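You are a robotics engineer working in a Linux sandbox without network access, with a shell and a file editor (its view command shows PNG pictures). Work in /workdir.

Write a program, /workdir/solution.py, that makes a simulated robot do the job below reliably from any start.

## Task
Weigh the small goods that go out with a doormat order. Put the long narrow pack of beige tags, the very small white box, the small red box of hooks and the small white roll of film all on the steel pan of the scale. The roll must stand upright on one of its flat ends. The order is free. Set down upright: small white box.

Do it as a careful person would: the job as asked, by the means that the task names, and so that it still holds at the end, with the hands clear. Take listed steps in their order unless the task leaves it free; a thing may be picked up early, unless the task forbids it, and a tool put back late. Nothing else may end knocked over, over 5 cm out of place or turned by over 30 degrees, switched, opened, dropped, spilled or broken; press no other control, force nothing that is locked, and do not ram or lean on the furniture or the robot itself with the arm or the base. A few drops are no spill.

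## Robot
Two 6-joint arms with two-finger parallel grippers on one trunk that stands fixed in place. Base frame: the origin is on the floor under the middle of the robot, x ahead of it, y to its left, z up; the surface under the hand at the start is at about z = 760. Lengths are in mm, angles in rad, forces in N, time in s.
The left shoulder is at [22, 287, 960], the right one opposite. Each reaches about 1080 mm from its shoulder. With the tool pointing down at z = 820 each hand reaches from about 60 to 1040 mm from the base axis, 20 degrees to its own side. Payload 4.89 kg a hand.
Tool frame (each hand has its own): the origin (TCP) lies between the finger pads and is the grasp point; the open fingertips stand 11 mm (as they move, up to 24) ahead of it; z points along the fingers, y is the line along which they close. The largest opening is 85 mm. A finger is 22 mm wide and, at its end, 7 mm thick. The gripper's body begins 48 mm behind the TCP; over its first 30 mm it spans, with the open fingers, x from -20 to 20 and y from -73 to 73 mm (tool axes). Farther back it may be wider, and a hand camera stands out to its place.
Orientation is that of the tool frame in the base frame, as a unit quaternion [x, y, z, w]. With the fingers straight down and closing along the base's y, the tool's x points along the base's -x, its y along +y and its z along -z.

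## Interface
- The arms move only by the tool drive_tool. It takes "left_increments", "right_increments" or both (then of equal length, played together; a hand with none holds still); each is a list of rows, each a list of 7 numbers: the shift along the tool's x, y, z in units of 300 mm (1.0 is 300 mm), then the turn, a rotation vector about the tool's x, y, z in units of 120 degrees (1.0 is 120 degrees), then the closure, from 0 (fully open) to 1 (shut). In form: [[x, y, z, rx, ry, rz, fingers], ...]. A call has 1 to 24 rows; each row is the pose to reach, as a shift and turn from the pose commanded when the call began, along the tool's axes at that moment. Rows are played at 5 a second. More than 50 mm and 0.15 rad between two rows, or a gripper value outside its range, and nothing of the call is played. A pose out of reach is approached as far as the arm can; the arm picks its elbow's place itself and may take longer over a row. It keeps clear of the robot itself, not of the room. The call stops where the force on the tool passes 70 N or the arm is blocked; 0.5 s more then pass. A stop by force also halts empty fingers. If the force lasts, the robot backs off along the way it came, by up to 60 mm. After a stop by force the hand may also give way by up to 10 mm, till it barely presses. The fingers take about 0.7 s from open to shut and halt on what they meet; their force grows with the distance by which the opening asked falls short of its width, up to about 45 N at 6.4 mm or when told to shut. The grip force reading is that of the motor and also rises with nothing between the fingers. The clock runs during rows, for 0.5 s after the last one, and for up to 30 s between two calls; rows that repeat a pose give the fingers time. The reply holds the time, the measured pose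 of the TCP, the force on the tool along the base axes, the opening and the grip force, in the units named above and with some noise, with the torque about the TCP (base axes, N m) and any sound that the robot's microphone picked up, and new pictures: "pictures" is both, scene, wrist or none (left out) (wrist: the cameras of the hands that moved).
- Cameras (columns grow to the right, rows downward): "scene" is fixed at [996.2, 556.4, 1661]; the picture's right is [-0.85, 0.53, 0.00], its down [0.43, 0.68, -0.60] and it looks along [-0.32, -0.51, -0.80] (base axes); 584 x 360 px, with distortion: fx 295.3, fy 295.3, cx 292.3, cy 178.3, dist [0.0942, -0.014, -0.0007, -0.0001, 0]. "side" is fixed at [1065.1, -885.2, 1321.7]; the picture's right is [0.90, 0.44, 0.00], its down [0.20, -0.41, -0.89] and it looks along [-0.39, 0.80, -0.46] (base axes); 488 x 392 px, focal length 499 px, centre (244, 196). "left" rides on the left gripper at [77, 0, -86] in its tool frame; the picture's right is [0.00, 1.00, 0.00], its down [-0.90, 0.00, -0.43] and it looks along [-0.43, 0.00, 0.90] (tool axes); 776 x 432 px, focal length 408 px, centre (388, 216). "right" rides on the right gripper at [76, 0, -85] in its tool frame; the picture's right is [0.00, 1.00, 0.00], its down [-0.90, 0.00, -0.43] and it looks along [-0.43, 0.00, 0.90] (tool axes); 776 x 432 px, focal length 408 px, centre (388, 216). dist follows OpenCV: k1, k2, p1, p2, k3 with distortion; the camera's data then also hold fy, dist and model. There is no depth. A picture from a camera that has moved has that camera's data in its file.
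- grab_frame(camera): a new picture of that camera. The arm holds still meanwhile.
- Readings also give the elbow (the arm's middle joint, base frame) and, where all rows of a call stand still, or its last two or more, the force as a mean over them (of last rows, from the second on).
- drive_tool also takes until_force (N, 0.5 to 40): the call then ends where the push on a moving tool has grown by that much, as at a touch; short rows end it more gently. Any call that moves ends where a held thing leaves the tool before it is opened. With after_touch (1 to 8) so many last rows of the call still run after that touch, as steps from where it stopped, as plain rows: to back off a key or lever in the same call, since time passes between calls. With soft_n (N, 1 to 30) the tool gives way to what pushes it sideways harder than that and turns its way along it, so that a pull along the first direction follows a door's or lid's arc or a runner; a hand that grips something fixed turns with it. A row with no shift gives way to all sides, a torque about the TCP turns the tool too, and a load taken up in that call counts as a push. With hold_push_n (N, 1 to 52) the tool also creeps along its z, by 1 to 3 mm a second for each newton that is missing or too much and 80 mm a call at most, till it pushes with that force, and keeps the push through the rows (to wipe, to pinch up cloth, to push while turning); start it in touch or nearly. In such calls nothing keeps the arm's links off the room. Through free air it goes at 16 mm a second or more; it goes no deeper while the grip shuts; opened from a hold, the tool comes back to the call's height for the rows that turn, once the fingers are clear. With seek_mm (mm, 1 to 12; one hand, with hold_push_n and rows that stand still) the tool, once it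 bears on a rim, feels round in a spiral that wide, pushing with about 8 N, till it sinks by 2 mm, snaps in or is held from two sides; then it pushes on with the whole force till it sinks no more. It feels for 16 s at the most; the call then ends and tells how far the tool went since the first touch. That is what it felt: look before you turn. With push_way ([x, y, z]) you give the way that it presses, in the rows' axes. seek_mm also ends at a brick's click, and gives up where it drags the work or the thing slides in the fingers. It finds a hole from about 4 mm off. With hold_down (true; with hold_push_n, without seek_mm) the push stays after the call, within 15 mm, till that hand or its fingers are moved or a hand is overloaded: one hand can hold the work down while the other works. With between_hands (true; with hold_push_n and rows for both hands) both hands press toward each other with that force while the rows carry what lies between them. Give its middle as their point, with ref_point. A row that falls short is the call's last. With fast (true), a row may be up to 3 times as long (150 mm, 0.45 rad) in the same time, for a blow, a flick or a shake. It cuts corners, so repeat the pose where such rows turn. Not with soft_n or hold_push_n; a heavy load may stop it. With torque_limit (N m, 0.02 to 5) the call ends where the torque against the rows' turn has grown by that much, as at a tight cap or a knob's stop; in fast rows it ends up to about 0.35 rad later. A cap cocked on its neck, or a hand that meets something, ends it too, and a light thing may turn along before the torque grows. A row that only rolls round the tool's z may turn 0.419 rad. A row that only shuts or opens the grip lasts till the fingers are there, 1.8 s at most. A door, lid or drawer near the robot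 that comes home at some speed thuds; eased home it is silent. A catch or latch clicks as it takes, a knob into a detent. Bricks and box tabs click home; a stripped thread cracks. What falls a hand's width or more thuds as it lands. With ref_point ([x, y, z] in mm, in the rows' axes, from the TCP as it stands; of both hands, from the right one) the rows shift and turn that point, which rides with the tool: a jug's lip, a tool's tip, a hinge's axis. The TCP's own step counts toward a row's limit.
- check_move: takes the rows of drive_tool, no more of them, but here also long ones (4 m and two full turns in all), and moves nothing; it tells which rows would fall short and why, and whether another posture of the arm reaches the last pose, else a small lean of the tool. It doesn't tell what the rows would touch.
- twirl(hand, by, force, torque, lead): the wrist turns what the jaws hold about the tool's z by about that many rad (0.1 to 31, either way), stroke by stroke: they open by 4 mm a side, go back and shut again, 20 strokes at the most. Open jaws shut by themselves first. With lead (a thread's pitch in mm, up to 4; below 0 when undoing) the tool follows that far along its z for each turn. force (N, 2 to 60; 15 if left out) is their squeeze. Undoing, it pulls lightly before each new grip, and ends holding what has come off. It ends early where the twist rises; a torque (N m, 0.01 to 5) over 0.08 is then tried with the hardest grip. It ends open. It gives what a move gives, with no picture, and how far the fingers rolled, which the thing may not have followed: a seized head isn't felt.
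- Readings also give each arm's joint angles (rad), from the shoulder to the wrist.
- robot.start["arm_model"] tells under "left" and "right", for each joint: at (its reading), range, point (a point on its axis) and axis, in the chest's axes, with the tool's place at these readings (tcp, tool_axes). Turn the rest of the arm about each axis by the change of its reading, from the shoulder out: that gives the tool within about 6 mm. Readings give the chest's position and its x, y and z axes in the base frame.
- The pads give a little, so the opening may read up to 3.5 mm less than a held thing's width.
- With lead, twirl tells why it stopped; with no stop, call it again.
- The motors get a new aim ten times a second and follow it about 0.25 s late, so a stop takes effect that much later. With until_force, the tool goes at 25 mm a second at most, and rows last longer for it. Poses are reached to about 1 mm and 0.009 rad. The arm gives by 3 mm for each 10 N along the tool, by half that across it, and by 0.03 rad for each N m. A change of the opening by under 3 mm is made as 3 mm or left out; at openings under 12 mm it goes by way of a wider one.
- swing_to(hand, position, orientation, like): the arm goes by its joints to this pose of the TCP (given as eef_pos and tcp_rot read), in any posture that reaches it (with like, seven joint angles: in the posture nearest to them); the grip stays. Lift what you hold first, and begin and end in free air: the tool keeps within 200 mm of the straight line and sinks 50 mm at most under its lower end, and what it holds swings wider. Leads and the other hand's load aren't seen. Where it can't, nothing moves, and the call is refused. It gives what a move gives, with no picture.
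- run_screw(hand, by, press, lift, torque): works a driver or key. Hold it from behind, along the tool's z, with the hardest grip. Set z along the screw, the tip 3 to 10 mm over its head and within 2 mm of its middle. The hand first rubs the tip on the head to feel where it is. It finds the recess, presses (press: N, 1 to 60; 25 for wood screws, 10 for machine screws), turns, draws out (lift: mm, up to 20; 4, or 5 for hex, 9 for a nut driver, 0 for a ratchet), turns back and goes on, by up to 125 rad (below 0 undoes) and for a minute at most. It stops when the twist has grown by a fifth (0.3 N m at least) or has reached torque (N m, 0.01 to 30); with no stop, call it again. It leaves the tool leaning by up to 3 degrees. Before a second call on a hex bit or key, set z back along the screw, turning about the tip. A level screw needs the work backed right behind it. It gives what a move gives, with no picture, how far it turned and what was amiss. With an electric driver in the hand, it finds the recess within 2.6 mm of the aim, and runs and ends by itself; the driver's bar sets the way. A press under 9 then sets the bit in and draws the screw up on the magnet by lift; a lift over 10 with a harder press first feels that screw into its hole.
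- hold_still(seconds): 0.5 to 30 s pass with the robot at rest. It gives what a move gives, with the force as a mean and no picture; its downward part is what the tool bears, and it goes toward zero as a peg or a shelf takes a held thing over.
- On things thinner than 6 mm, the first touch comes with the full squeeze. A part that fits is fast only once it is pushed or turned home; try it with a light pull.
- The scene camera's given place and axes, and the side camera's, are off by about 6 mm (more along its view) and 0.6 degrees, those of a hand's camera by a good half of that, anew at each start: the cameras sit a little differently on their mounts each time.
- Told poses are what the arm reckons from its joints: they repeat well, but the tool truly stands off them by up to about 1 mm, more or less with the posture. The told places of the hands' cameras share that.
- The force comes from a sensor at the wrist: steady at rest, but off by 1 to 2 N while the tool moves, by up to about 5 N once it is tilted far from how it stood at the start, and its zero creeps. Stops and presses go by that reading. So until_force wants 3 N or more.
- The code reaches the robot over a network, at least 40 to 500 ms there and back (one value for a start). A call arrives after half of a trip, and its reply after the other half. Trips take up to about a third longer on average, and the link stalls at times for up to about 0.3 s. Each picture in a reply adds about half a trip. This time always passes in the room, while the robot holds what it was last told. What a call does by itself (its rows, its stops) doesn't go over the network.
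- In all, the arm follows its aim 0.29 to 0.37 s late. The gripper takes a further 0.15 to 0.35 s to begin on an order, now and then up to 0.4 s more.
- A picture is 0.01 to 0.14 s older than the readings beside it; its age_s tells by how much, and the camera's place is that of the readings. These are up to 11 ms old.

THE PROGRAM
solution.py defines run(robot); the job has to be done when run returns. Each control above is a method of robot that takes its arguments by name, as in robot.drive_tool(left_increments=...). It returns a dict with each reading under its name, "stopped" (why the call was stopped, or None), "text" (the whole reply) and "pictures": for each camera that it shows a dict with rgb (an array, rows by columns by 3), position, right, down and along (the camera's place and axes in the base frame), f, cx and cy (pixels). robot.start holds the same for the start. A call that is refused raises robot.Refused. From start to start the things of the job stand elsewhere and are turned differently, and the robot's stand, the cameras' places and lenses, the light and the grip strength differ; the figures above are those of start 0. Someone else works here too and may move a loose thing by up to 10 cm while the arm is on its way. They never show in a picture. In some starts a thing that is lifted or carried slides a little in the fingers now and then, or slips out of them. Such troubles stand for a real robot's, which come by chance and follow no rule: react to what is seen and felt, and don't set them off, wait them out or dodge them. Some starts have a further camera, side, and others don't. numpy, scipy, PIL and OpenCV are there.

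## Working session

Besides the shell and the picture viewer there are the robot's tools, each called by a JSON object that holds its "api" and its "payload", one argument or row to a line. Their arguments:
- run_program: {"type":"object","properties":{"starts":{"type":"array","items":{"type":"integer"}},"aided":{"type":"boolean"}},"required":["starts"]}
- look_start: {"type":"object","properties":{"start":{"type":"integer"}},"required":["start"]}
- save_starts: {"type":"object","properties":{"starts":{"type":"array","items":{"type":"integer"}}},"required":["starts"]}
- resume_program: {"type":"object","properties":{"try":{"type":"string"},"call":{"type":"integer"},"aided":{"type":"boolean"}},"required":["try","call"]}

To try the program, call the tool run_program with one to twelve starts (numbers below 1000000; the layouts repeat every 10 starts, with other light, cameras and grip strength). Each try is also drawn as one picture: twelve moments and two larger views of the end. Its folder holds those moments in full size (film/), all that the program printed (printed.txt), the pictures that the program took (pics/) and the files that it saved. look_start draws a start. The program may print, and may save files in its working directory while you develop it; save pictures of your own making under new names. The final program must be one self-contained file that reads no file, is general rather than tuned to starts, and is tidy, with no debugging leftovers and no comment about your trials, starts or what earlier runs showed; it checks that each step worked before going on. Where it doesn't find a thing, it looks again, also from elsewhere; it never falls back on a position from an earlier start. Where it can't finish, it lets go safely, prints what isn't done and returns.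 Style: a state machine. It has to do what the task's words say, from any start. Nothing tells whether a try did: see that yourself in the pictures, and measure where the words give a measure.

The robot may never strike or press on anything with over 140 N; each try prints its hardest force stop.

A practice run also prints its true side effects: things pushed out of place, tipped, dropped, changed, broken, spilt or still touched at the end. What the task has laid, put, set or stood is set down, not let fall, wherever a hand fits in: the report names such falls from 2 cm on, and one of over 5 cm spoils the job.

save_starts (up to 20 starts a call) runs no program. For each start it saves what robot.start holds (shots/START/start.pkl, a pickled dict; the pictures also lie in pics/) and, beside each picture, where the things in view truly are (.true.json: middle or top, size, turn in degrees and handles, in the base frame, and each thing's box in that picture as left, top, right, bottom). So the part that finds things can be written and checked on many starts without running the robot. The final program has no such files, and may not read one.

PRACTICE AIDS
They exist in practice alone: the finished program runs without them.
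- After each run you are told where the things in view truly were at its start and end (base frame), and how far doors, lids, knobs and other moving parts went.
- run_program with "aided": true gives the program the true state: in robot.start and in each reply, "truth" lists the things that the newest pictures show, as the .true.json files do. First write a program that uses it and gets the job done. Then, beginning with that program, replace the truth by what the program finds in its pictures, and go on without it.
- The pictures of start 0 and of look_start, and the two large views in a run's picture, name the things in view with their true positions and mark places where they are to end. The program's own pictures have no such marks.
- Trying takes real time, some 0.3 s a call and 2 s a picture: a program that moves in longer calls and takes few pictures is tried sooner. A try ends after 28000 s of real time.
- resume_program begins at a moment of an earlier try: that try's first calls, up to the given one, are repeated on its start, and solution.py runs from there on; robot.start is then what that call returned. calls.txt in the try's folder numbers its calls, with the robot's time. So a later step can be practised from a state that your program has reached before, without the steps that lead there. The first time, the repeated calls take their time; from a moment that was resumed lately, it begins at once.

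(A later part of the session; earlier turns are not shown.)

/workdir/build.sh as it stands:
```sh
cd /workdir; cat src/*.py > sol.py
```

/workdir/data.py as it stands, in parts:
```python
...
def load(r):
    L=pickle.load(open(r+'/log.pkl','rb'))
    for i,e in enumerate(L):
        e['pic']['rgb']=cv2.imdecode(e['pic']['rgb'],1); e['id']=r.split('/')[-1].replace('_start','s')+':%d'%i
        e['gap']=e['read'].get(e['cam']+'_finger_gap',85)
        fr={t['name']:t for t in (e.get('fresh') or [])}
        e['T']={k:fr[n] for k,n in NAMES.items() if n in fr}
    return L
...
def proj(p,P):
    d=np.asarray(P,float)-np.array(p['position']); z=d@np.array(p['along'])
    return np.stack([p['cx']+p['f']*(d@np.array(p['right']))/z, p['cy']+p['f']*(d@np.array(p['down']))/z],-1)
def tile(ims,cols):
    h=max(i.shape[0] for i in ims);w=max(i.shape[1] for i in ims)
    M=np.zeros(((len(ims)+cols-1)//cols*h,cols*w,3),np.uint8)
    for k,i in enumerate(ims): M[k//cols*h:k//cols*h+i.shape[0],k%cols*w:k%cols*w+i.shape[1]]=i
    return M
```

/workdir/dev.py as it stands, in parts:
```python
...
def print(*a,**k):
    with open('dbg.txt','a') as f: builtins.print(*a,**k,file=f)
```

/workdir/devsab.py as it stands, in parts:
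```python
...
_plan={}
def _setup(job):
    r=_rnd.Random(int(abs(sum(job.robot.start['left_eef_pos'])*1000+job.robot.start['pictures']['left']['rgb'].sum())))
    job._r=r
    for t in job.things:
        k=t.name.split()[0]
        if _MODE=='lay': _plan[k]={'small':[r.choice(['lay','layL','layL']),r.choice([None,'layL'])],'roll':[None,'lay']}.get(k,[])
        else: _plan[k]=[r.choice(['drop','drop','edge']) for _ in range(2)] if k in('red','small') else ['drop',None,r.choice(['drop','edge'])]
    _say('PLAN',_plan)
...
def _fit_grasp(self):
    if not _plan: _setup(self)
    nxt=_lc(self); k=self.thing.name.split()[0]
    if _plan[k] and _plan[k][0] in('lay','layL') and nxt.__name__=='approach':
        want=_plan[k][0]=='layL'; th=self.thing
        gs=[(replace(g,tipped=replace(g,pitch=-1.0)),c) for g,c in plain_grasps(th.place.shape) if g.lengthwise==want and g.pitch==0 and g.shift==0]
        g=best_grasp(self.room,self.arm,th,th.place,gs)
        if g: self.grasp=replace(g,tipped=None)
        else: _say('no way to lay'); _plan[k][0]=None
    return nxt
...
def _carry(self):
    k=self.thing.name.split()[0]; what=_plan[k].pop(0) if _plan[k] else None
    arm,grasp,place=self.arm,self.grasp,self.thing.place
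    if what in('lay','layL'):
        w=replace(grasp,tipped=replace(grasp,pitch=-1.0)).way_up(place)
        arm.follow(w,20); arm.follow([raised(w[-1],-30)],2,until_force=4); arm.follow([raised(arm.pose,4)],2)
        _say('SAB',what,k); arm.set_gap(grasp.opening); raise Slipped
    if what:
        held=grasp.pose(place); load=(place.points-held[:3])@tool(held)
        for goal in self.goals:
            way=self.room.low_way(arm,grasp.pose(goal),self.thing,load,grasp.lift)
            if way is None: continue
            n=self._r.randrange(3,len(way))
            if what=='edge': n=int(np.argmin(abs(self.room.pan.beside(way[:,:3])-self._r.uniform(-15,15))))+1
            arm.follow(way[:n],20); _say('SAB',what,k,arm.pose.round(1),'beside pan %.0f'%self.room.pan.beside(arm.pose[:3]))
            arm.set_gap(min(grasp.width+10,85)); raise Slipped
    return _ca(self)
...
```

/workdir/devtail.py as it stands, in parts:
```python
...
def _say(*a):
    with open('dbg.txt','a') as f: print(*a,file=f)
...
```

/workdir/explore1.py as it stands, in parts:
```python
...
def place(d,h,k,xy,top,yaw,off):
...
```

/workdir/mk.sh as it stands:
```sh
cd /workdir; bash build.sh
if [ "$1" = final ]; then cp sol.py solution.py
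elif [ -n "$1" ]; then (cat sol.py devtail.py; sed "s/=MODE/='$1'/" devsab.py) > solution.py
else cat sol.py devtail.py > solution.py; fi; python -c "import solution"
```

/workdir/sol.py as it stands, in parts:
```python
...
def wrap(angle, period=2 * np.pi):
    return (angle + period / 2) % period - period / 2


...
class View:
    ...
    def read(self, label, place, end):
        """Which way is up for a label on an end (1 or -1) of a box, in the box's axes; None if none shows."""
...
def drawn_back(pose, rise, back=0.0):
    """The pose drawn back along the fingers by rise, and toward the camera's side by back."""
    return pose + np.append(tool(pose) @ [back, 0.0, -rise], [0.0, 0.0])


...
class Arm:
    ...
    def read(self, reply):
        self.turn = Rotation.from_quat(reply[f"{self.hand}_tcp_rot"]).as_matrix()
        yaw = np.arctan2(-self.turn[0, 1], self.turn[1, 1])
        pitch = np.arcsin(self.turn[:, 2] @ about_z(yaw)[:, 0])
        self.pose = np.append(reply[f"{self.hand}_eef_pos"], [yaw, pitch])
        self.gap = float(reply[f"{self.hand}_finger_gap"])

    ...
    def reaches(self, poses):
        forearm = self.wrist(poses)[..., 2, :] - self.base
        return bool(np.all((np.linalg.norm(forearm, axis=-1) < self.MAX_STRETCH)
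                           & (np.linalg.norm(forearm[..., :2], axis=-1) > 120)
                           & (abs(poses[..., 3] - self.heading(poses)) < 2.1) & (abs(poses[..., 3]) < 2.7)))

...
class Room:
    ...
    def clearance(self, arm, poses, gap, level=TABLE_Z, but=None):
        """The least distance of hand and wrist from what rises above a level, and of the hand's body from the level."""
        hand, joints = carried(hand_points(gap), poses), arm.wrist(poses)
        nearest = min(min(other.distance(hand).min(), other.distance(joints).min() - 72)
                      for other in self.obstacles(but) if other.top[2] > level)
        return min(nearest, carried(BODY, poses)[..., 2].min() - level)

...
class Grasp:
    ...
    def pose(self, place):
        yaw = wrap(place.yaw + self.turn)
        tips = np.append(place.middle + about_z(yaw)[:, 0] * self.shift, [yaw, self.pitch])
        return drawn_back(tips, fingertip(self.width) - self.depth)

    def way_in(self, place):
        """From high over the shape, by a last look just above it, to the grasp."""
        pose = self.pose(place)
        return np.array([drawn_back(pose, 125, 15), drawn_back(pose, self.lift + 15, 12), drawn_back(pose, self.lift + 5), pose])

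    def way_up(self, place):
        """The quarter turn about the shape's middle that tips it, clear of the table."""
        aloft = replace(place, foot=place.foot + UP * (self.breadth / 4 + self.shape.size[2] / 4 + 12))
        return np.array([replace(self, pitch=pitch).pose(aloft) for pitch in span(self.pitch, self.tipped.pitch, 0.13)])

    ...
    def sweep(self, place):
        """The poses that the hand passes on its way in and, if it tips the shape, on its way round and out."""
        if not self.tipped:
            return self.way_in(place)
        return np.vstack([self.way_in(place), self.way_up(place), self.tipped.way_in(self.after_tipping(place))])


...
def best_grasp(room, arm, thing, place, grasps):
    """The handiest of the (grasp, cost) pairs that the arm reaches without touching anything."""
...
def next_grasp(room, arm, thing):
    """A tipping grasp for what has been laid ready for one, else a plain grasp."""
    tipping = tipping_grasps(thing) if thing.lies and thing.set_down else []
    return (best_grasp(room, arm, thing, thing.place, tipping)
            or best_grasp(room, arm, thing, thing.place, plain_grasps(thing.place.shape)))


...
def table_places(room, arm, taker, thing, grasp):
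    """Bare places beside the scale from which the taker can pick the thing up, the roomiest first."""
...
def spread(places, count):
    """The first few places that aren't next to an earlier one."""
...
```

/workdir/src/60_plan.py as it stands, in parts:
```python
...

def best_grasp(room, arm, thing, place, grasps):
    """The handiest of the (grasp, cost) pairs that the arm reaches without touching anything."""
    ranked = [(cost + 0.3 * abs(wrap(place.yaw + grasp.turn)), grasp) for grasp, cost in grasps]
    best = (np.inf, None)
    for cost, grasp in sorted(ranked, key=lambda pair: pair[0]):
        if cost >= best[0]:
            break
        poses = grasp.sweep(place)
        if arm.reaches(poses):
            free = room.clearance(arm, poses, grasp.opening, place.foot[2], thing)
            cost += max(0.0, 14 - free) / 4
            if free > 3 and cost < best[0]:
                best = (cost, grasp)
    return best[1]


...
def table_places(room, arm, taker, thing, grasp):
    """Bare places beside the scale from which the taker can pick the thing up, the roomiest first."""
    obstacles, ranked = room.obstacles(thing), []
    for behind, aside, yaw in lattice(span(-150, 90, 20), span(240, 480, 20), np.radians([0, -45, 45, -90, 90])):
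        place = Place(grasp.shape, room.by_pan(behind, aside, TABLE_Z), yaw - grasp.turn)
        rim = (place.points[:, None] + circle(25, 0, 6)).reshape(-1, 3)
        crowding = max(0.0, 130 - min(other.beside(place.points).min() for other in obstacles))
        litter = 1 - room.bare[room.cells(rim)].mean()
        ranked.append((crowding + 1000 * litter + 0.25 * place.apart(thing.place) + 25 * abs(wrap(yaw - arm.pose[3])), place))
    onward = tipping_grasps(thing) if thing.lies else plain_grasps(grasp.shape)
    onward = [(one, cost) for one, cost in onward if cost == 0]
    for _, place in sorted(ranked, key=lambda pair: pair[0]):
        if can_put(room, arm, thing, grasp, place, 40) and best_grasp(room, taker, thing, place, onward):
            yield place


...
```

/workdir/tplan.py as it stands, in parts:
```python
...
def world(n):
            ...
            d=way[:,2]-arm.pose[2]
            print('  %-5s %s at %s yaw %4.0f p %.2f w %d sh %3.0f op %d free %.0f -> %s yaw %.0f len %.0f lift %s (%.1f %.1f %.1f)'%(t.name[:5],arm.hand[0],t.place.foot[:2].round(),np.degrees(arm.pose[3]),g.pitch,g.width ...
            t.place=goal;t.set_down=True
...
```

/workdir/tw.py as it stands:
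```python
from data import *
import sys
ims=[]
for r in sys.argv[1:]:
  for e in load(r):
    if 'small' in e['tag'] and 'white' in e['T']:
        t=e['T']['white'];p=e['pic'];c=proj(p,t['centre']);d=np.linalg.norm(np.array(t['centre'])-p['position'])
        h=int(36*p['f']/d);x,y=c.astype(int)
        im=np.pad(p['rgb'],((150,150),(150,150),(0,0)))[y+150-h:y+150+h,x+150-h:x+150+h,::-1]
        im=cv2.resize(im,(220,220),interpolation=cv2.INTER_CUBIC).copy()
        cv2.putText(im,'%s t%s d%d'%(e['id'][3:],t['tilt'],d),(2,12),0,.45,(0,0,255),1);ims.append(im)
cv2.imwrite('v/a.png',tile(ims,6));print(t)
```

{"api": "run_program", "payload": {
  "starts": [1,7,2,4],
  "aided": true
}}

```text
start 1: the program ran to its end; ended at 508 s after 191 calls; force stops 0; side effects: none; picture: runs/011_start1/film.png
truly, at the start (base frame, mm): white film roll middle [892.0, 198.0, 792.0], turned -176.0 degrees; parcel scale pan top [710.0, -450.0, 865.0], turned -90.0 degrees; pack of kraft tags middle [892.0, 268.0, 769.0], turned -92.0 degrees; small white box middle [756.0, -28.0, 773.0], turned -27.0 degrees; red box of hooks middle [589.0, -213.0, 772.0], turned 135.0 degrees; parcel scale tare button middle [546.0, -510.0, 824.0], slid to -0.0 (shut 0.0, open 2.0); black divider board middle [672.0, 197.0, 835.0], turned -111.0 degrees; amber parcel tape middle [518.0, 129.0, 782.0], turned -90.0 degrees; yellow parcel tape middle [536.0, 234.0, 784.0], turned -90.0 degrees; parcel scale middle [690.0, -450.0, 970.0], turned -90.0 degrees; mat grip pack middle [661.0, 146.0, 776.0], turned -93.0 degrees; mat grip pack middle [671.0, 190.0, 776.0], turned -93.0 degrees; mat grip pack middle [663.0, 101.0, 776.0], turned -93.0 degrees; black grip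 box middle [697.0, 167.0, 797.0], turned -93.0 degrees; mat grip pack middle [669.0, 145.0, 768.0], turned -93.0 degrees; mat grip pack middle [659.0, 101.0, 768.0], turned -93.0 degrees
truly, at the end (base frame, mm): white film roll middle [671.0, -442.0, 896.0], turned -126.0 degrees; parcel scale pan top [710.0, -450.0, 865.0], turned -90.0 degrees; pack of kraft tags middle [711.0, -342.0, 873.0], turned -90.0 degrees; small white box middle [732.0, -501.0, 878.0], turned -90.0 degrees; red box of hooks middle [674.0, -552.0, 877.0], turned -180.0 degrees; parcel scale tare button middle [546.0, -510.0, 824.0], slid to -0.0 (shut 0.0, open 2.0)
truly, parts that move: parcel scale tare button slides from 0 (shut) to 2 (open) mm: -0 at the start, -0 to -0 on the way, -0 at the end; stapler arm turns from 0 (shut) to 9 (open) degrees: -0 at the start, -0 to -0 on the way, -0 at the end
All four things are on the pan.

start 7: the program ran to its end; ended at 532 s after 184 calls; force stops 0; side effects: film roll tipped; picture: runs/011_start7/film.png
truly, at the start (base frame, mm): white film roll middle [828.0, 265.0, 792.0], turned -90.0 degrees; parcel scale pan top [660.0, -400.0, 865.0], turned -90.0 degrees; pack of kraft tags middle [842.0, 317.0, 769.0], turned -93.0 degrees; small white box middle [540.0, -25.0, 773.0], turned -43.0 degrees; red box of hooks middle [718.0, -151.0, 772.0], turned 62.0 degrees; parcel scale middle [640.0, -400.0, 970.0], turned -90.0 degrees; parcel scale tare button middle [496.0, -460.0, 824.0], slid to -0.0 (shut 0.0, open 2.0); black divider board middle [622.0, 247.0, 835.0], turned -112.0 degrees; mat grip pack middle [613.0, 151.0, 776.0], turned -93.0 degrees; amber parcel tape middle [468.0, 179.0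, 782.0], turned -90.0 degrees; mat grip pack middle [609.0, 151.0, 768.0], turned -93.0 degrees; mat grip pack middle [611.0, 196.0, 776.0], turned -93.0 degrees; mat grip pack middle [619.0, 195.0, 768.0], turned -93.0 degrees; black grip box middle [647.0, 217.0, 797.0], turned -93.0 degrees; mat grip pack middle [621.0, 240.0, 776.0], turned -93.0 degrees; mat grip pack middle [617.0, 240.0, 768.0], turned -93.0 degrees
truly, at the end (base frame, mm): white film roll middle [618.0, -393.0, 896.0], turned -4.0 degrees; parcel scale pan top [660.0, -400.0, 865.0], turned -90.0 degrees; pack of kraft tags middle [660.0, -292.0, 873.0], turned -90.0 degrees; small white box middle [680.0, -442.0, 878.0], turned -90.0 degrees; red box of hooks middle [620.0, -503.0, 877.0], turned 90.0 degrees; parcel scale tare button middle [496.0, -460.0, 824.0], slid to -0.0 (shut 0.0, open 2.0); parcel scale middle [640.0, -400.0, 970.0], turned -90.0 degrees
truly, parts that move: parcel scale tare button slides from 0 (shut) to 2 (open) mm: -0 at the start, -0 to -0 on the way, -0 at the end; stapler arm turns from 0 (shut) to 9 (open) degrees: -0 at the start, -0 to -0 on the way, -0 at the end
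All four things are on the pan.

start 2: the program ran to its end; ended at 492 s after 193 calls; force stops 0; side effects: film roll tipped; picture: runs/011_start2/film.png
truly, at the start (base frame, mm): white film roll middle [878.0, 265.0, 792.0], turned -90.0 degrees; parcel scale pan top [710.0, -400.0, 865.0], turned -90.0 degrees; pack of kraft tags middle [892.0, 317.0, 769.0], turned -93.0 degrees; small white box middle [703.0, -176.0, 773.0], turned 20.0 degrees; red box of hooks middle [577.0, -175.0, 772.0], turned 168.0 degrees; parcel scale middle [690.0, -400.0, 970.0], turned -90.0 degrees; black divider board middle [672.0, 247.0, 835.0], turned -112.0 degrees; amber parcel tape middle [518.0, 179.0, 782.0], turned -90.0 degrees; yellow parcel tape middle [536.0, 284.0, 784.0], turned -90.0 degrees; mat grip pack middle [663.0, 151.0, 776.0], turned -93.0 degrees; mat grip pack middle [661.0, 196.0, 776.0], turned -93.0 degrees; mat grip pack middle [669.0, 195.0, 768.0], turned -93.0 degrees; mat grip pack middle [671.0, 240.0, 776.0], turned -93.0 degrees; black grip box middle [697.0, 217.0, 797.0], turned -93.0 degrees; mat grip pack middle [667.0, 240.0, 768.0], turned -93.0 degrees; mat grip pack middle [670.0, 284.0, 776.0], turned -93.0 degrees
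truly, at the end (base frame, mm): white film roll middle [667.0, -392.0, 896.0], turned 143.0 degrees; parcel scale pan top [710.0, -400.0, 865.0], turned -90.0 degrees; pack of kraft tags middle [710.0, -292.0, 873.0], turned -90.0 degrees; small white box middle [730.0, -452.0, 878.0], turned 90.0 degrees; red box of hooks middle [668.0, -503.0, 877.0], turned 90.0 degrees; parcel scale tare button middle [546.0, -460.0, 824.0], slid to -0.0 (shut 0.0, open 2.0)
truly, parts that move: parcel scale tare button slides from 0 (shut) to 2 (open) mm: -0 at the start, -0 to -0 on the way, -0 at the end; stapler arm turns from 0 (shut) to 9 (open) degrees: -0 at the start, -0 to -0 on the way, -0 at the end
All four things are on the pan.

start 4: the program ran to its end; ended at 492 s after 193 calls; force stops 0; side effects: film roll tipped; picture: runs/011_start4/film.png
truly, at the start (base frame, mm): white film roll middle [878.0, 265.0, 792.0], turned -90.0 degrees; parcel scale pan top [710.0, -400.0, 865.0], turned -90.0 degrees; pack of kraft tags middle [892.0, 317.0, 769.0], turned -93.0 degrees; small white box middle [697.0, -123.0, 773.0], turned 55.0 degrees; red box of hooks middle [482.0, -153.0, 772.0], turned -29.0 degrees; parcel scale middle [690.0, -400.0, 970.0], turned -90.0 degrees; parcel scale tare button middle [546.0, -460.0, 824.0], slid to -0.0 (shut 0.0, open 2.0); white ballpoint pen middle [583.0, 341.0, 766.0], turned -93.0 degrees; yellow parcel tape middle [536.0, 284.0, 784.0], turned -90.0 degrees
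truly, at the end (base frame, mm): white film roll middle [671.0, -391.0, 896.0], turned 162.0 degrees; parcel scale pan top [710.0, -400.0, 865.0], turned -90.0 degrees; pack of kraft tags middle [713.0, -291.0, 873.0], turned -90.0 degrees; small white box middle [731.0, -451.0, 878.0], turned 90.0 degrees; red box of hooks middle [671.0, -500.0, 877.0], turned 0.0 degrees; parcel scale tare button middle [546.0, -460.0, 824.0], slid to -0.0 (shut 0.0, open 2.0)
truly, parts that move: parcel scale tare button slides from 0 (shut) to 2 (open) mm: -0 at the start, -0 to -0 on the way, -0 at the end; top drawer unit drawer slides from 0 (shut) to 455 (open) mm: 0 at the start, 0 to 0 on the way, 0 at the end; stapler arm turns from 0 (shut) to 9 (open) degrees: -0 at the start, -0 to -0 on the way, -0 at the end
All four things are on the pan.
```

```bash
cd /workdir; for r in runs/011*; do echo == $r; grep -E "PLAN|SAB|no way|upside|TIP|RAISED|tilt (8|9|1[0-9][0-9])" $r/dbg.txt | grep -v "approach>" | sed 's/  */ /g' | cut -c1-150; done
```

```text
== runs/011_start1
PLAN {'red': [], 'small': ['lay', 'layL'], 'roll': [None, 'lay'], 'pack': []}
no way to lay
SAB lay roll
 264.4 #98 p24 check>choose (4s) roll 62x58x58 [588 -86 760] y-74 s0.87 err [1 0 0] tilt 90
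 280.3 #103 p26 fit_grasp>approach (0s) roll 62x58x58 [585 -85 760] y-72 s0.82 err [-2 1 0] tilt 90 | right yaw -72 p 0.00 w 58 sh 0 op 82
 314.5 #118 p28 check>choose (2s) roll 62x58x58 [594 -78 760] y-47 s0.84 err [-1 1 0] tilt 90
 318.3 #120 p29 fit_grasp>approach (0s) roll 62x58x58 [593 -78 760] y-46 s0.80 err [-2 1 0] tilt 90 | right yaw -46 p 0.61 w 58 sh 0 op 82 TIP
== runs/011_start2
PLAN {'red': [], 'small': ['layL', 'layL'], 'roll': [None, 'lay'], 'pack': []}
no way to lay
SAB lay roll
 265.8 #104 p25 check>choose (2s) roll 62x58x58 [582 39 760] y-63 s0.85 err [1 1 0] tilt 90
 269.6 #106 p26 fit_grasp>approach (0s) roll 62x58x58 [582 38 760] y-63 s0.85 err [1 0 0] tilt 90 | right yaw -63 p 0.00 w 58 sh 0 op 82
 303.1 #120 p28 check>choose (2s) roll 62x58x58 [558 -44 760] y-46 s0.87 err [ 0 -1 0] tilt 90
 306.7 #122 p29 fit_grasp>approach (0s) roll 62x58x58 [558 -44 760] y-47 s0.88 err [ 0 -1 0] tilt 90 | right yaw -47 p 0.61 w 58 sh 0 op 82 TIP
 346.1 #138 p31 check>choose (1s) roll 58x58x62 [558 -41 760] y-0 s0.91 err [0 1 0] tilt 180
 350.6 #140 p32 fit_grasp>approach (0s) roll 58x58x62 [558 -42 760] y0 s0.92 err [0 0 0] tilt 180 | right yaw 0 p 0.00 w 58 sh 0 op 82
 388.6 #155 p34 check>choose (2s) roll 58x58x62 [ 665 -393 865] y0 s0.96 err [-2 -1 0] tilt 180
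== runs/011_start4
PLAN {'red': [], 'small': ['layL', 'layL'], 'roll': [None, 'lay'], 'pack': []}
no way to lay
SAB lay roll
 264.5 #104 p25 check>choose (2s) roll 62x58x58 [570 51 760] y-60 s0.90 err [0 2 0] tilt 90
 268.3 #106 p26 fit_grasp>approach (0s) roll 62x58x58 [570 50 760] y-59 s0.86 err [0 1 0] tilt 90 | right yaw -59 p 0.00 w 58 sh 0 op 82
 301.3 #120 p28 check>choose (2s) roll 62x58x58 [573 -32 760] y-46 s0.94 err [0 1 0] tilt 90
 304.7 #122 p29 fit_grasp>approach (0s) roll 62x58x58 [572 -33 760] y-46 s0.89 err [-1 0 0] tilt 90 | right yaw -46 p 0.61 w 58 sh 0 op 82 TIP
 345.6 #138 p31 check>choose (1s) roll 58x58x62 [572 -32 760] y0 s0.94 err [0 1 0] tilt 180
 349.9 #140 p32 fit_grasp>approach (0s) roll 58x58x62 [573 -32 760] y0 s0.92 err [1 1 0] tilt 180 | right yaw 0 p 0.00 w 58 sh 0 op 82
 388.0 #155 p34 check>choose (2s) roll 58x58x62 [ 671 -390 865] y0 s0.98 err [0 1 0] tilt 180
== runs/011_start7
PLAN {'red': [], 'small': ['lay', None], 'roll': [None, 'lay'], 'pack': []}
no way to lay
SAB lay roll
 280.8 #96 p23 check>choose (2s) roll 62x58x58 [592 -89 760] y78 s0.89 err [ 1 -1 0] tilt 90
 285.2 #98 p24 fit_grasp>approach (0s) roll 62x58x58 [591 -88 760] y79 s0.82 err [0 0 0] tilt 90 | right yaw 79 p 0.00 w 58 sh 0 op 82
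 323.8 #112 p26 check>choose (2s) roll 62x58x58 [ 506 -119 760] y46 s0.89 err [ 1 -1 0] tilt 90
 328.1 #114 p27 fit_grasp>approach (0s) roll 62x58x58 [ 506 -119 760] y45 s0.89 err [ 1 -1 0] tilt 90 | right yaw 45 p 0.61 w 58 sh 0 op 82 TIP
 371.9 #130 p29 check>choose (1s) roll 58x58x62 [ 506 -121 760] y0 s0.92 err [ 1 -1 0] tilt 180
 376.9 #132 p30 fit_grasp>approach (0s) roll 58x58x62 [ 506 -120 760] y0 s0.90 err [1 0 0] tilt 180 | right yaw 0 p 0.00 w 58 sh 0 op 82
 415.6 #146 p32 check>choose (2s) roll 58x58x62 [ 618 -393 865] y0 s0.97 err [0 0 0] tilt 180
```

```bash
cd /workdir && sed "s/'small'/'roll'/; s/'white'/'roll'/g; s/36\*p/55*p/" tw.py > twr.py && python twr.py runs/011_start4
```

```text
{'name': 'white film roll', 'centre': [671.0, -391.0, 896.0], 'size': [58.0, 57.0, 62.0], 'yaw': 162.0, 'tilt': 180, 'foot_top_z': [865.0, 927.0]}
```

View /workdir/v/a.png

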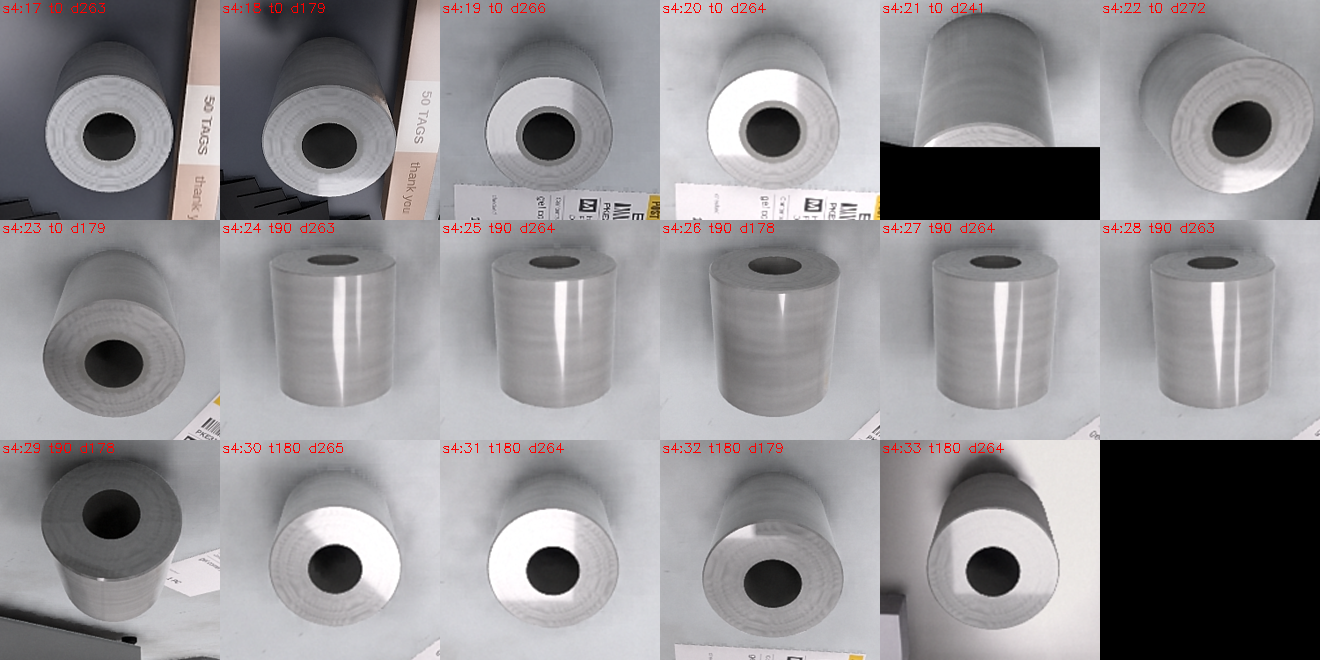

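```bash
cd /workdir && python - <<'E'
s=open('devsab.py').read()
s=s.replace("""        g=best_grasp(self.room,self.arm,th,th.place,gs)
""","""        def ok(g):
            P=np.vstack([g.way_in(th.place),g.way_up(th.place)]); P=np.vstack([P,drawn_back(P[-1],80)])
            return self.arm.reaches(P[:-1]) and self.room.clearance(self.arm,P,g.opening,th.place.foot[2],th)>3
        g=next((g for g,c in sorted(gs,key=lambda p:p[1]+abs(wrap(th.place.yaw+p[0].turn))) if ok(g)),None)
""")
s=s.replace("else: _say('no way to lay'); _plan[k][0]=None","else: _say('no way to lay'); _plan[k].insert(0,'relay')")
s=s.replace("""    if what:
        held""","""    if what=='relay':
        self.goals=spread(table_places(self.room,arm,arm,self.thing,grasp),2); what=None
    if what:
        held""")
s=s.replace("'roll':[None,'lay']","'roll':[]")
open('devsab.py','w').write(s)
E
cat > ttip.py <<'E'
from tplan import *
for n in (0,1,6):
  for k,up in((0,(0,0,-1)),(1,(0,1,0)),(1,(0,-1,0)),(2,(0,0,1))):
    J=world(n);R=J.room;t=J.things[1];arm=J.weigher
    t.place=replace(t.place,shape=t.shapes[k]);t.upside=up
    g=next_grasp(R,arm,t);arm.pose=g.pose(t.place);t0=time.time()
    p=next(table_places(R,arm,arm,t,g),None)
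    if p is None: print(n,k,up,'none',time.time()-t0);continue
    t.place=p;t.set_down=True;g2=next_grasp(R,arm,t)
    print(n,k,up,p.foot,'yaw %.0f'%np.degrees(g2.pose(p)[3]),'pitch %.2f'%g2.pitch,'depth %.1f'%g2.depth,g2.tipped and g2.tipped.shape.size,'free %.0f'%R.clearance(arm,g2.sweep(p),g2.opening,760,t),'%.1fs'%(time.time()-t0))
E
python ttip.py; bash mk.sh lay
```

```text
0 0 (0, 0, -1) [600.  30. 760.] yaw 135 pitch 0.61 depth -2.6 [40. 26. 21.] free 26 1.1s
0 1 (0, 1, 0) [600.  30. 760.] yaw 135 pitch 0.61 depth 1.5 [40. 21. 26.] free 27 1.3s
0 1 (0, -1, 0) [600.  30. 760.] yaw 135 pitch -0.96 depth -2.6 [40. 21. 26.] free 26 1.4s
0 2 (0, 0, 1) [620.  30. 760.] yaw 135 pitch 0.61 depth 1.7 [40. 21. 26.] free 18 0.9s
1 0 (0, 0, -1) [600. -50. 760.] yaw -45 pitch -0.96 depth 1.5 [40. 26. 21.] free 9 1.0s
1 1 (0, 1, 0) [600. -50. 760.] yaw -45 pitch 0.61 depth 1.5 [40. 21. 26.] free 9 1.0s
1 1 (0, -1, 0) [600. -50. 760.] yaw 135 pitch 0.61 depth 1.5 [40. 21. 26.] free 10 1.0s
1 2 (0, 0, 1) [560. -50. 760.] yaw 90 pitch -0.96 depth 4.5 [40. 21. 26.] free 7 1.1s
6 0 (0, 0, -1) [500.  50. 760.] yaw 135 pitch -0.96 depth 1.5 [40. 26. 21.] free 10 0.8s
6 1 (0, 1, 0) [500.  50. 760.] yaw 135 pitch -0.96 depth -2.6 [40. 21. 26.] free 9 0.6s
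6 1 (0, -1, 0) [500.  50. 760.] yaw 135 pitch 0.61 depth 1.5 [40. 21. 26.] free 10 0.9s
6 2 (0, 0, 1) [460.  50. 760.] yaw 0 pitch -0.96 depth 4.5 [40. 21. 26.] free 35 1.7s
```

```bash
cd /workdir && cat > sub.py <<'E'
def sub(p,old,new):
    s=open(p).read(); assert s.count(old)==1,(p,old,s.count(old)); open(p,'w').write(s.replace(old,new))
def between(p,a,b):
    s=open(p).read(); i=s.index(a); return s[i:s.index(b,i)] if b else s[i:]
E
python - <<'E'
from sub import *
p='src/60_plan.py'
sub(p,"def best_grasp(room, arm, thing, place, grasps):","def best_grasp(room, arm, thing, place, grasps, least_room=3.0):")
sub(p,"if free > 3 and cost < best[0]:","if free > least_room and cost < best[0]:")
sub(p,"best_grasp(room, taker, thing, place, onward):","best_grasp(room, taker, thing, place, onward, 18.0):")
E
python ttip.py; bash mk.sh lay
```

```text
0 0 (0, 0, -1) [600.  30. 760.] yaw 135 pitch 0.61 depth -2.6 [40. 26. 21.] free 26 1.6s
0 1 (0, 1, 0) [600.  30. 760.] yaw 135 pitch 0.61 depth 1.5 [40. 21. 26.] free 27 1.5s
0 1 (0, -1, 0) [600.  30. 760.] yaw 135 pitch -0.96 depth -2.6 [40. 21. 26.] free 26 1.5s
0 2 (0, 0, 1) [620.  30. 760.] yaw 135 pitch 0.61 depth 1.7 [40. 21. 26.] free 18 1.1s
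1 0 (0, 0, -1) [580. -50. 760.] yaw -45 pitch 0.61 depth -2.6 [40. 26. 21.] free 22 0.8s
1 1 (0, 1, 0) [580. -50. 760.] yaw -45 pitch 0.61 depth 1.5 [40. 21. 26.] free 23 0.9s
1 1 (0, -1, 0) [580. -50. 760.] yaw -45 pitch -0.96 depth -2.6 [40. 21. 26.] free 22 1.1s
1 2 (0, 0, 1) [580. -50. 760.] yaw -45 pitch 0.61 depth 1.7 [40. 21. 26.] free 23 3.2s
6 0 (0, 0, -1) [500.  30. 760.] yaw 135 pitch 0.61 depth -2.6 [40. 26. 21.] free 26 1.5s
6 1 (0, 1, 0) [500.  30. 760.] yaw 135 pitch -0.96 depth -2.6 [40. 21. 26.] free 26 1.3s
6 1 (0, -1, 0) [500.  30. 760.] yaw 135 pitch 0.61 depth 1.5 [40. 21. 26.] free 27 1.2s
6 2 (0, 0, 1) [460.  50. 760.] yaw 0 pitch -0.96 depth 4.5 [40. 21. 26.] free 35 1.5s
```

{"api": "run_program", "payload": {
  "starts": [1,7,2,4],
  "aided": true
}}

```text
start 1: the program ran to its end; ended at 749 s after 317 calls; force stops 0; side effects: none; picture: runs/012_start1/film.png
truly, at the start (base frame, mm): white film roll middle [892.0, 198.0, 792.0], turned -176.0 degrees; parcel scale pan top [710.0, -450.0, 865.0], turned -90.0 degrees; pack of kraft tags middle [892.0, 268.0, 769.0], turned -92.0 degrees; small white box middle [756.0, -28.0, 773.0], turned -27.0 degrees; red box of hooks middle [589.0, -213.0, 772.0], turned 135.0 degrees; parcel scale tare button middle [546.0, -510.0, 824.0], slid to -0.0 (shut 0.0, open 2.0); black divider board middle [672.0, 197.0, 835.0], turned -111.0 degrees; amber parcel tape middle [518.0, 129.0, 782.0], turned -90.0 degrees; yellow parcel tape middle [536.0, 234.0, 784.0], turned -90.0 degrees; parcel scale middle [690.0, -450.0, 970.0], turned -90.0 degrees; mat grip pack middle [661.0, 146.0, 776.0], turned -93.0 degrees; mat grip pack middle [671.0, 190.0, 776.0], turned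 -93.0 degrees; mat grip pack middle [663.0, 101.0, 776.0], turned -93.0 degrees; black grip box middle [697.0, 167.0, 797.0], turned -93.0 degrees; mat grip pack middle [669.0, 145.0, 768.0], turned -93.0 degrees; mat grip pack middle [659.0, 101.0, 768.0], turned -93.0 degrees
truly, at the end (base frame, mm): white film roll middle [672.0, -443.0, 896.0], turned -173.0 degrees; parcel scale pan top [710.0, -450.0, 865.0], turned -90.0 degrees; pack of kraft tags middle [712.0, -343.0, 873.0], turned -90.0 degrees; small white box middle [620.0, -93.0, 773.0], turned -45.0 degrees; red box of hooks middle [671.0, -554.0, 877.0], turned -180.0 degrees; parcel scale tare button middle [546.0, -510.0, 824.0], slid to -0.0 (shut 0.0, open 2.0)
truly, parts that move: parcel scale tare button slides from 0 (shut) to 2 (open) mm: -0 at the start, -0 to -0 on the way, -0 at the end; stapler arm turns from 0 (shut) to 9 (open) degrees: -0 at the start, -0 to -0 on the way, -0 at the end; top drawer unit drawer slides from 0 (shut) to 455 (open) mm: 0 at the start, 0 to 0 on the way, 0 at the end
Not done: small white box.

start 7: the program ran to its end; ended at 665 s after 228 calls; force stops 0; side effects: staple box tipped; picture: runs/012_start7/film.png
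truly, at the start (base frame, mm): white film roll middle [828.0, 265.0, 792.0], turned -90.0 degrees; parcel scale pan top [660.0, -400.0, 865.0], turned -90.0 degrees; pack of kraft tags middle [842.0, 317.0, 769.0], turned -93.0 degrees; small white box middle [540.0, -25.0, 773.0], turned -43.0 degrees; red box of hooks middle [718.0, -151.0, 772.0], turned 62.0 degrees; parcel scale middle [640.0, -400.0, 970.0], turned -90.0 degrees; parcel scale tare button middle [496.0, -460.0, 824.0], slid to -0.0 (shut 0.0, open 2.0); black divider board middle [622.0, 247.0, 835.0], turned -112.0 degrees; mat grip pack middle [613.0, 151.0, 776.0], turned -93.0 degrees; amber parcel tape middle [468.0, 179.0, 782.0], turned -90.0 degrees; mat grip pack middle [609.0, 151.0, 768.0], turned -93.0 degrees; mat grip pack middle [611.0, 196.0, 776.0], turned -93.0 degrees; mat grip pack middle [619.0, 195.0, 768.0], turned -93.0 degrees; black grip box middle [647.0, 217.0, 797.0], turned -93.0 degrees; mat grip pack middle [621.0, 240.0, 776.0], turned -93.0 degrees; mat grip pack middle [617.0, 240.0, 768.0], turned -93.0 degrees
truly, at the end (base frame, mm): white film roll middle [618.0, -391.0, 896.0], turned -89.0 degrees; parcel scale pan top [660.0, -400.0, 865.0], turned -90.0 degrees; pack of kraft tags middle [658.0, -291.0, 873.0], turned -89.0 degrees; small white box middle [679.0, -451.0, 878.0], turned -89.0 degrees; red box of hooks middle [618.0, -502.0, 877.0], turned 90.0 degrees; parcel scale tare button middle [496.0, -460.0, 824.0], slid to -0.0 (shut 0.0, open 2.0); parcel scale middle [640.0, -400.0, 970.0], turned -90.0 degrees
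truly, parts that move: parcel scale tare button slides from 0 (shut) to 2 (open) mm: -0 at the start, -0 to -0 on the way, -0 at the end; stapler arm turns from 0 (shut) to 9 (open) degrees: -0 at the start, -0 to -0 on the way, -0 at the end
All four things are on the pan.

start 2: the program ran to its end; ended at 718 s after 309 calls; force stops 0; side effects: none; picture: runs/012_start2/film.png
truly, at the start (base frame, mm): white film roll middle [878.0, 265.0, 792.0], turned -90.0 degrees; parcel scale pan top [710.0, -400.0, 865.0], turned -90.0 degrees; pack of kraft tags middle [892.0, 317.0, 769.0], turned -93.0 degrees; small white box middle [703.0, -176.0, 773.0], turned 20.0 degrees; red box of hooks middle [577.0, -175.0, 772.0], turned 168.0 degrees; parcel scale middle [690.0, -400.0, 970.0], turned -90.0 degrees; black divider board middle [672.0, 247.0, 835.0], turned -112.0 degrees; amber parcel tape middle [518.0, 179.0, 782.0], turned -90.0 degrees; yellow parcel tape middle [536.0, 284.0, 784.0], turned -90.0 degrees; mat grip pack middle [663.0, 151.0, 776.0], turned -93.0 degrees; mat grip pack middle [661.0, 196.0, 776.0], turned -93.0 degrees; mat grip pack middle [669.0, 195.0, 768.0], turned -93.0 degrees; mat grip pack middle [671.0, 240.0, 776.0], turned -93.0 degrees; black grip box middle [697.0, 217.0, 797.0], turned -93.0 degrees; mat grip pack middle [667.0, 240.0, 768.0], turned -93.0 degrees; mat grip pack middle [670.0, 284.0, 776.0], turned -93.0 degrees
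truly, at the end (base frame, mm): white film roll middle [669.0, -392.0, 896.0], turned -90.0 degrees; parcel scale pan top [710.0, -400.0, 865.0], turned -90.0 degrees; pack of kraft tags middle [709.0, -292.0, 873.0], turned -90.0 degrees; small white box middle [619.0, -84.0, 773.0], turned 45.0 degrees; red box of hooks middle [670.0, -503.0, 877.0], turned 90.0 degrees; parcel scale tare button middle [546.0, -460.0, 824.0], slid to -0.0 (shut 0.0, open 2.0)
truly, parts that move: parcel scale tare button slides from 0 (shut) to 2 (open) mm: -0 at the start, -0 to -0 on the way, -0 at the end; stapler arm turns from 0 (shut) to 9 (open) degrees: -0 at the start, -0 to -0 on the way, -0 at the end
Not done: small white box.

start 4: the program ran to its end; ended at 560 s after 218 calls; force stops 0; side effects: staple box tipped; picture: runs/012_start4/film.png
truly, at the start (base frame, mm): white film roll middle [878.0, 265.0, 792.0], turned -90.0 degrees; parcel scale pan top [710.0, -400.0, 865.0], turned -90.0 degrees; pack of kraft tags middle [892.0, 317.0, 769.0], turned -93.0 degrees; small white box middle [697.0, -123.0, 773.0], turned 55.0 degrees; red box of hooks middle [482.0, -153.0, 772.0], turned -29.0 degrees; parcel scale middle [690.0, -400.0, 970.0], turned -90.0 degrees; parcel scale tare button middle [546.0, -460.0, 824.0], slid to -0.0 (shut 0.0, open 2.0); white ballpoint pen middle [583.0, 341.0, 766.0], turned -93.0 degrees; yellow parcel tape middle [536.0, 284.0, 784.0], turned -90.0 degrees
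truly, at the end (base frame, mm): white film roll middle [671.0, -391.0, 896.0], turned -91.0 degrees; parcel scale pan top [710.0, -400.0, 865.0], turned -90.0 degrees; pack of kraft tags middle [712.0, -292.0, 873.0], turned -90.0 degrees; small white box middle [729.0, -442.0, 878.0], turned -90.0 degrees; red box of hooks middle [669.0, -501.0, 877.0], turned 0.0 degrees; parcel scale tare button middle [546.0, -460.0, 824.0], slid to -0.0 (shut 0.0, open 2.0)
truly, parts that move: parcel scale tare button slides from 0 (shut) to 2 (open) mm: -0 at the start, -0 to -0 on the way, -0 at the end; top drawer unit drawer slides from 0 (shut) to 455 (open) mm: 0 at the start, 0 to 0 on the way, 0 at the end; stapler arm turns from 0 (shut) to 9 (open) degrees: -0 at the start, -0 to -0 on the way, -0 at the end
All four things are on the pan.
```

```bash
cd /workdir; for r in runs/012*; do echo == $r; grep -E "PLAN|SAB|no way|upside|TIP|RAISED|check>.*small" $r/dbg.txt | grep -v "approach>" | sed 's/  */ /g' | cut -c1-150 | uniq -f3 | head -22; done
```

```text
== runs/012_start1
PLAN {'red': [], 'small': ['lay', 'layL'], 'roll': [], 'pack': []}
no way to lay
 156.1 #58 p17 check>choose (2s) small 40x21x26 [621 -93 760] y46 s0.83 err [-1 -1 0] tilt 0
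no way to lay
 190.1 #74 p20 check>choose (2s) small 40x21x26 [621 -94 760] y44 s0.85 err [ 0 -1 0] tilt 0
no way to lay
 223.8 #90 p23 check>choose (2s) small 40x21x26 [620 -94 760] y47 s0.81 err [-1 0 0] tilt 0
no way to lay
 256.8 #106 p26 check>choose (2s) small 40x21x26 [620 -95 760] y45 s0.84 err [-1 -2 0] tilt 0
no way to lay
 291.5 #122 p29 check>choose (2s) small 40x21x26 [621 -93 760] y45 s0.85 err [ 0 -1 0] tilt 0
no way to lay
 325.1 #138 p32 check>choose (2s) small 40x21x26 [622 -94 760] y46 s0.82 err [ 1 -1 0] tilt 0
no way to lay
 359.3 #154 p35 check>choose (2s) small 40x21x26 [620 -94 760] y43 s0.87 err [ 0 -1 0] tilt 0
no way to lay
 392.9 #170 p38 check>choose (1s) small 40x21x26 [621 -93 760] y45 s0.85 err [0 0 0] tilt 0
no way to lay
 425.3 #186 p41 check>choose (2s) small 40x21x26 [621 -94 760] y45 s0.87 err [ 0 -1 0] tilt 0
no way to lay
 458.8 #202 p44 check>choose (2s) small 40x21x26 [620 -94 760] y45 s0.82 err [-1 -1 0] tilt 0
no way to lay
== runs/012_start2
PLAN {'red': [], 'small': ['layL', 'layL'], 'roll': [], 'pack': []}
no way to lay
 153.8 #58 p17 check>choose (2s) small 40x21x26 [618 -82 760] y-45 s0.80 err [0 1 0] tilt 0
no way to lay
 185.8 #74 p20 check>choose (2s) small 40x21x26 [618 -83 760] y-46 s0.82 err [0 0 0] tilt 0
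no way to lay
 219.3 #90 p23 check>choose (2s) small 40x21x26 [617 -82 760] y-44 s0.80 err [0 1 0] tilt 0
no way to lay
 251.6 #106 p26 check>choose (2s) small 40x21x26 [617 -81 760] y-45 s0.85 err [-1 2 0] tilt 0
no way to lay
 284.4 #122 p29 check>choose (2s) small 40x21x26 [618 -82 760] y-45 s0.90 err [0 1 0] tilt 0
no way to lay
 317.5 #138 p32 check>choose (2s) small 40x21x26 [620 -83 760] y-44 s0.82 err [1 1 0] tilt 0
no way to lay
 350.6 #154 p35 check>choose (1s) small 40x21x26 [617 -82 760] y-44 s0.82 err [-1 1 0] tilt 0
no way to lay
 382.8 #170 p38 check>choose (1s) small 40x21x26 [618 -82 760] y-45 s0.84 err [0 1 0] tilt 0
no way to lay
 414.0 #186 p41 check>choose (2s) small 40x21x26 [618 -81 760] y-45 s0.85 err [0 2 0] tilt 0
no way to lay
 446.8 #202 p44 check>choose (2s) small 40x21x26 [617 -82 760] y-45 s0.86 err [0 1 0] tilt 0
no way to lay
== runs/012_start4
PLAN {'red': [], 'small': ['layL', 'layL'], 'roll': [], 'pack': []}
no way to lay
 152.0 #58 p17 check>choose (2s) small 40x21x26 [603 -80 760] y-46 s0.84 err [0 2 0] tilt 0
SAB layL small
 189.0 #75 p19 check RAISED Stuck('the hand fell short')
 190.3 #76 p19 look_closer RAISED Stuck('the hand fell short')
 209.6 #83 p22 read_label>fit_grasp (2s) upside [0. 1. 0.]
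no way to lay
 248.9 #99 p24 check>choose (1s) small 40x26x21 [604 -61 760] y45 s0.83 err [ 0 -2 0] tilt 90
 266.0 #105 p27 read_label>fit_grasp (2s) upside [0. 1. 0.]
 266.0 #105 p27 fit_grasp>approach (0s) small 40x26x21 [607 -59 760] y44 s0.87 err [3 0 0] tilt 90 | right yaw 134 p -0.96 w 40 sh 0 op 64 TIP
SAB layL small
 304.4 #122 p29 check>choose (3s) small 40x21x26 [601 -50 760] y44 s0.80 err [3 0 0] tilt 180
 323.1 #128 p32 read_label>fit_grasp (2s) upside [0. 0. 1.]
 365.5 #144 p34 check>choose (2s) small 40x21x26 [ 730 -442 865] y-1 s0.85 err [1 0 0] tilt 180
== runs/012_start7
PLAN {'red': [], 'small': ['lay', None], 'roll': [], 'pack': []}
SAB lay small
 199.6 #70 p20 check>choose (6s) small 26x21x40 [488 -32 760] y46 s0.67 err [ 1 -1 0] tilt 90
 212.4 #74 p22 read_label>fit_grasp (0s) upside [0. 0. 1.]
 264.5 #91 p25 check>choose (3s) small 26x21x40 [502 17 760] y-44 s0.85 err [-2 0 0] tilt 90
 269.6 #93 p26 read_label>fit_grasp (0s) upside [0. 0. 1.]
 269.6 #93 p26 fit_grasp>approach (0s) small 26x21x40 [503 18 760] y-44 s0.84 err [-1 1 0] tilt 90 | right yaw -44 p 0.61 w 21 sh 0 op 45 TIP
 311.2 #109 p28 check>choose (1s) small 40x21x26 [500 22 760] y-43 s0.81 err [-2 2 0] tilt 180
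 330.1 #116 p31 read_label>fit_grasp (2s) upside [-0. -0. -1.]
 378.0 #132 p33 check>choose (2s) small 40x21x26 [505 18 760] y45 s0.78 err [ 0 -1 0] tilt 180
 397.2 #138 p36 read_label>fit_grasp (2s) upside [0. 0. 1.]
 444.3 #154 p38 check>choose (2s) small 40x21x26 [ 678 -451 865] y1 s0.78 err [-1 0 0] tilt 180
```

```bash
cd /workdir && cat > tw4.py <<'E'
from data import *
import sys
ims=[]
for r in sys.argv[1:]:
  for e in load(r):
    if 'read_label' in e['tag']:
        t=e['truth']['small white box'];p=e['pic'];c=proj(p,t['centre']);d=np.linalg.norm(np.array(t['centre'])-p['position'])
        h=int(50*p['f']/d);x,y=c.astype(int)
        im=np.pad(p['rgb'],((250,250),(250,250),(0,0)))[y+250-h:y+250+h,x+250-h:x+250+h,::-1]
        im=cv2.resize(im,(260,260),interpolation=cv2.INTER_CUBIC).copy()
        cv2.putText(im,'%s t%s d%d'%(e['id'][3:],t['tilt'],d),(2,12),0,.45,(0,0,255),1);ims.append(im)
cv2.imwrite('v/a.png',tile(ims,5))
E
python tw4.py runs/012_start4 runs/012_start7; sed -n '/SAB/,/read_label/p' runs/012_start4/dbg.txt | head -12 | cut -c1-200
```

```text
SAB layL small
 187.7 #74 p19 lost_hold>check (0s) 
 189.0 #75 p19 check RAISED Stuck('the hand fell short')
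 189.0 #75 p19 back_off>choose (0s) 
 190.3 #76 p19 look_closer RAISED Stuck('the hand fell short')
 190.3 #76 p19 back_off>choose (0s) 
 194.8 #78 p20 look_closer>read_label (3s) 
SAB layL small
 300.9 #120 p28 lost_hold>check (0s) 
 304.4 #122 p29 check>choose (3s) small 40x21x26 [601 -50 760] y44 s0.80 err [3 0 0] tilt 180
 311.2 #124 p30 look_closer>read_label (3s) 
```

View /workdir/v/a.png

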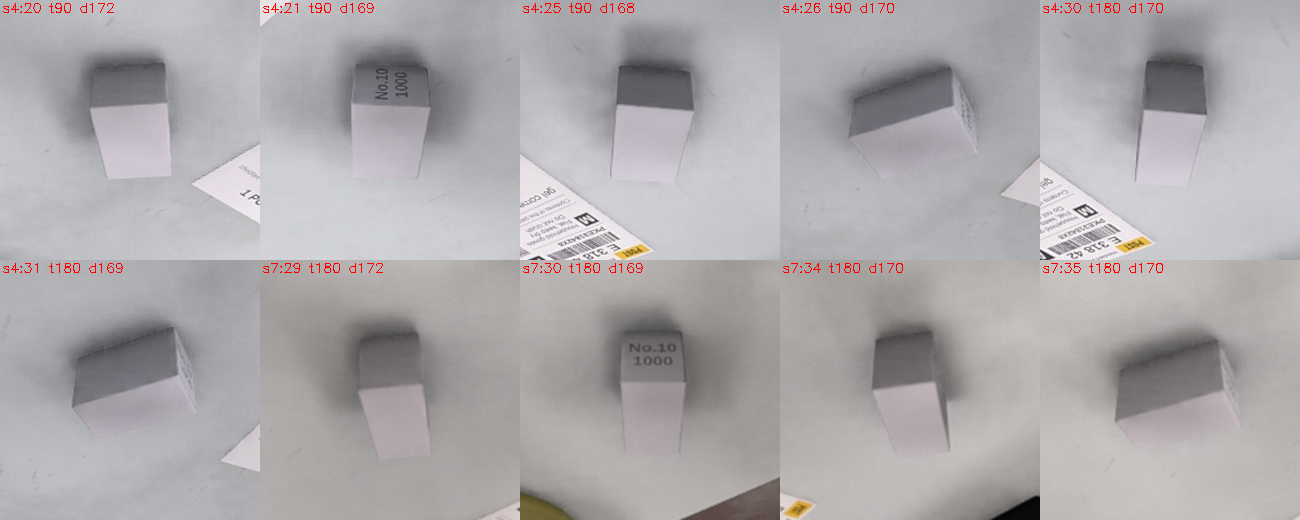

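```bash
cd /workdir && python - <<'E'
import pickle
s=pickle.load(open('shots/0/start.pkl','rb'))
for h in('left','right'):
    m=s['arm_model'][h];print(h,m['at'],m['range'])
E
cat > solution.py <<'E'
import numpy as np
from scipy.spatial.transform import Rotation as R
def run(robot):
    for hand in('right','left'):
        p=np.array(robot.start[hand+'_eef_pos']);T=R.from_quat(robot.start[hand+'_tcp_rot']).as_matrix()
        for x,y in((600,-60),(480,30)):
          for pitch in(0,.4):
            for sg in(1,-1):
                rows=[]
                for yaw in np.arange(0,3.11,.31)*sg:
                    M=R.from_euler('ZY',[yaw,-pitch]).as_matrix()*[-1,1,-1]
                    rows.append([*((np.array([x,y,860])-p)@T/300),*(R.from_matrix(T.T@M).as_rotvec()/np.radians(120)),0])
                r=robot.check_move(**{hand+'_increments':rows})
                print(hand,x,y,pitch,sg,r['text'][:150].replace('\n',' '))
E
```

```text
left [0.27908, 0.11449, 0.0, 1.51669, 1.63171, 1.5708, 0.27855] [[-2.96706, 2.96706], [-1.65806, 1.95477], [0.0, 0.0], [0.03491, 2.86234], [-1.15192, 4.76475], [-2.96706, 2.96706], [-3.05433, 3.05433]]
right [-0.01623, 0.20036, 0.0, 1.50535, 1.70536, 1.56853, -0.01536] [[-2.96706, 2.96706], [-1.65806, 1.95477], [0.0, 0.0], [0.03491, 2.86234], [-1.15192, 4.76475], [-2.96706, 2.96706], [-3.05433, 3.05433]]
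```

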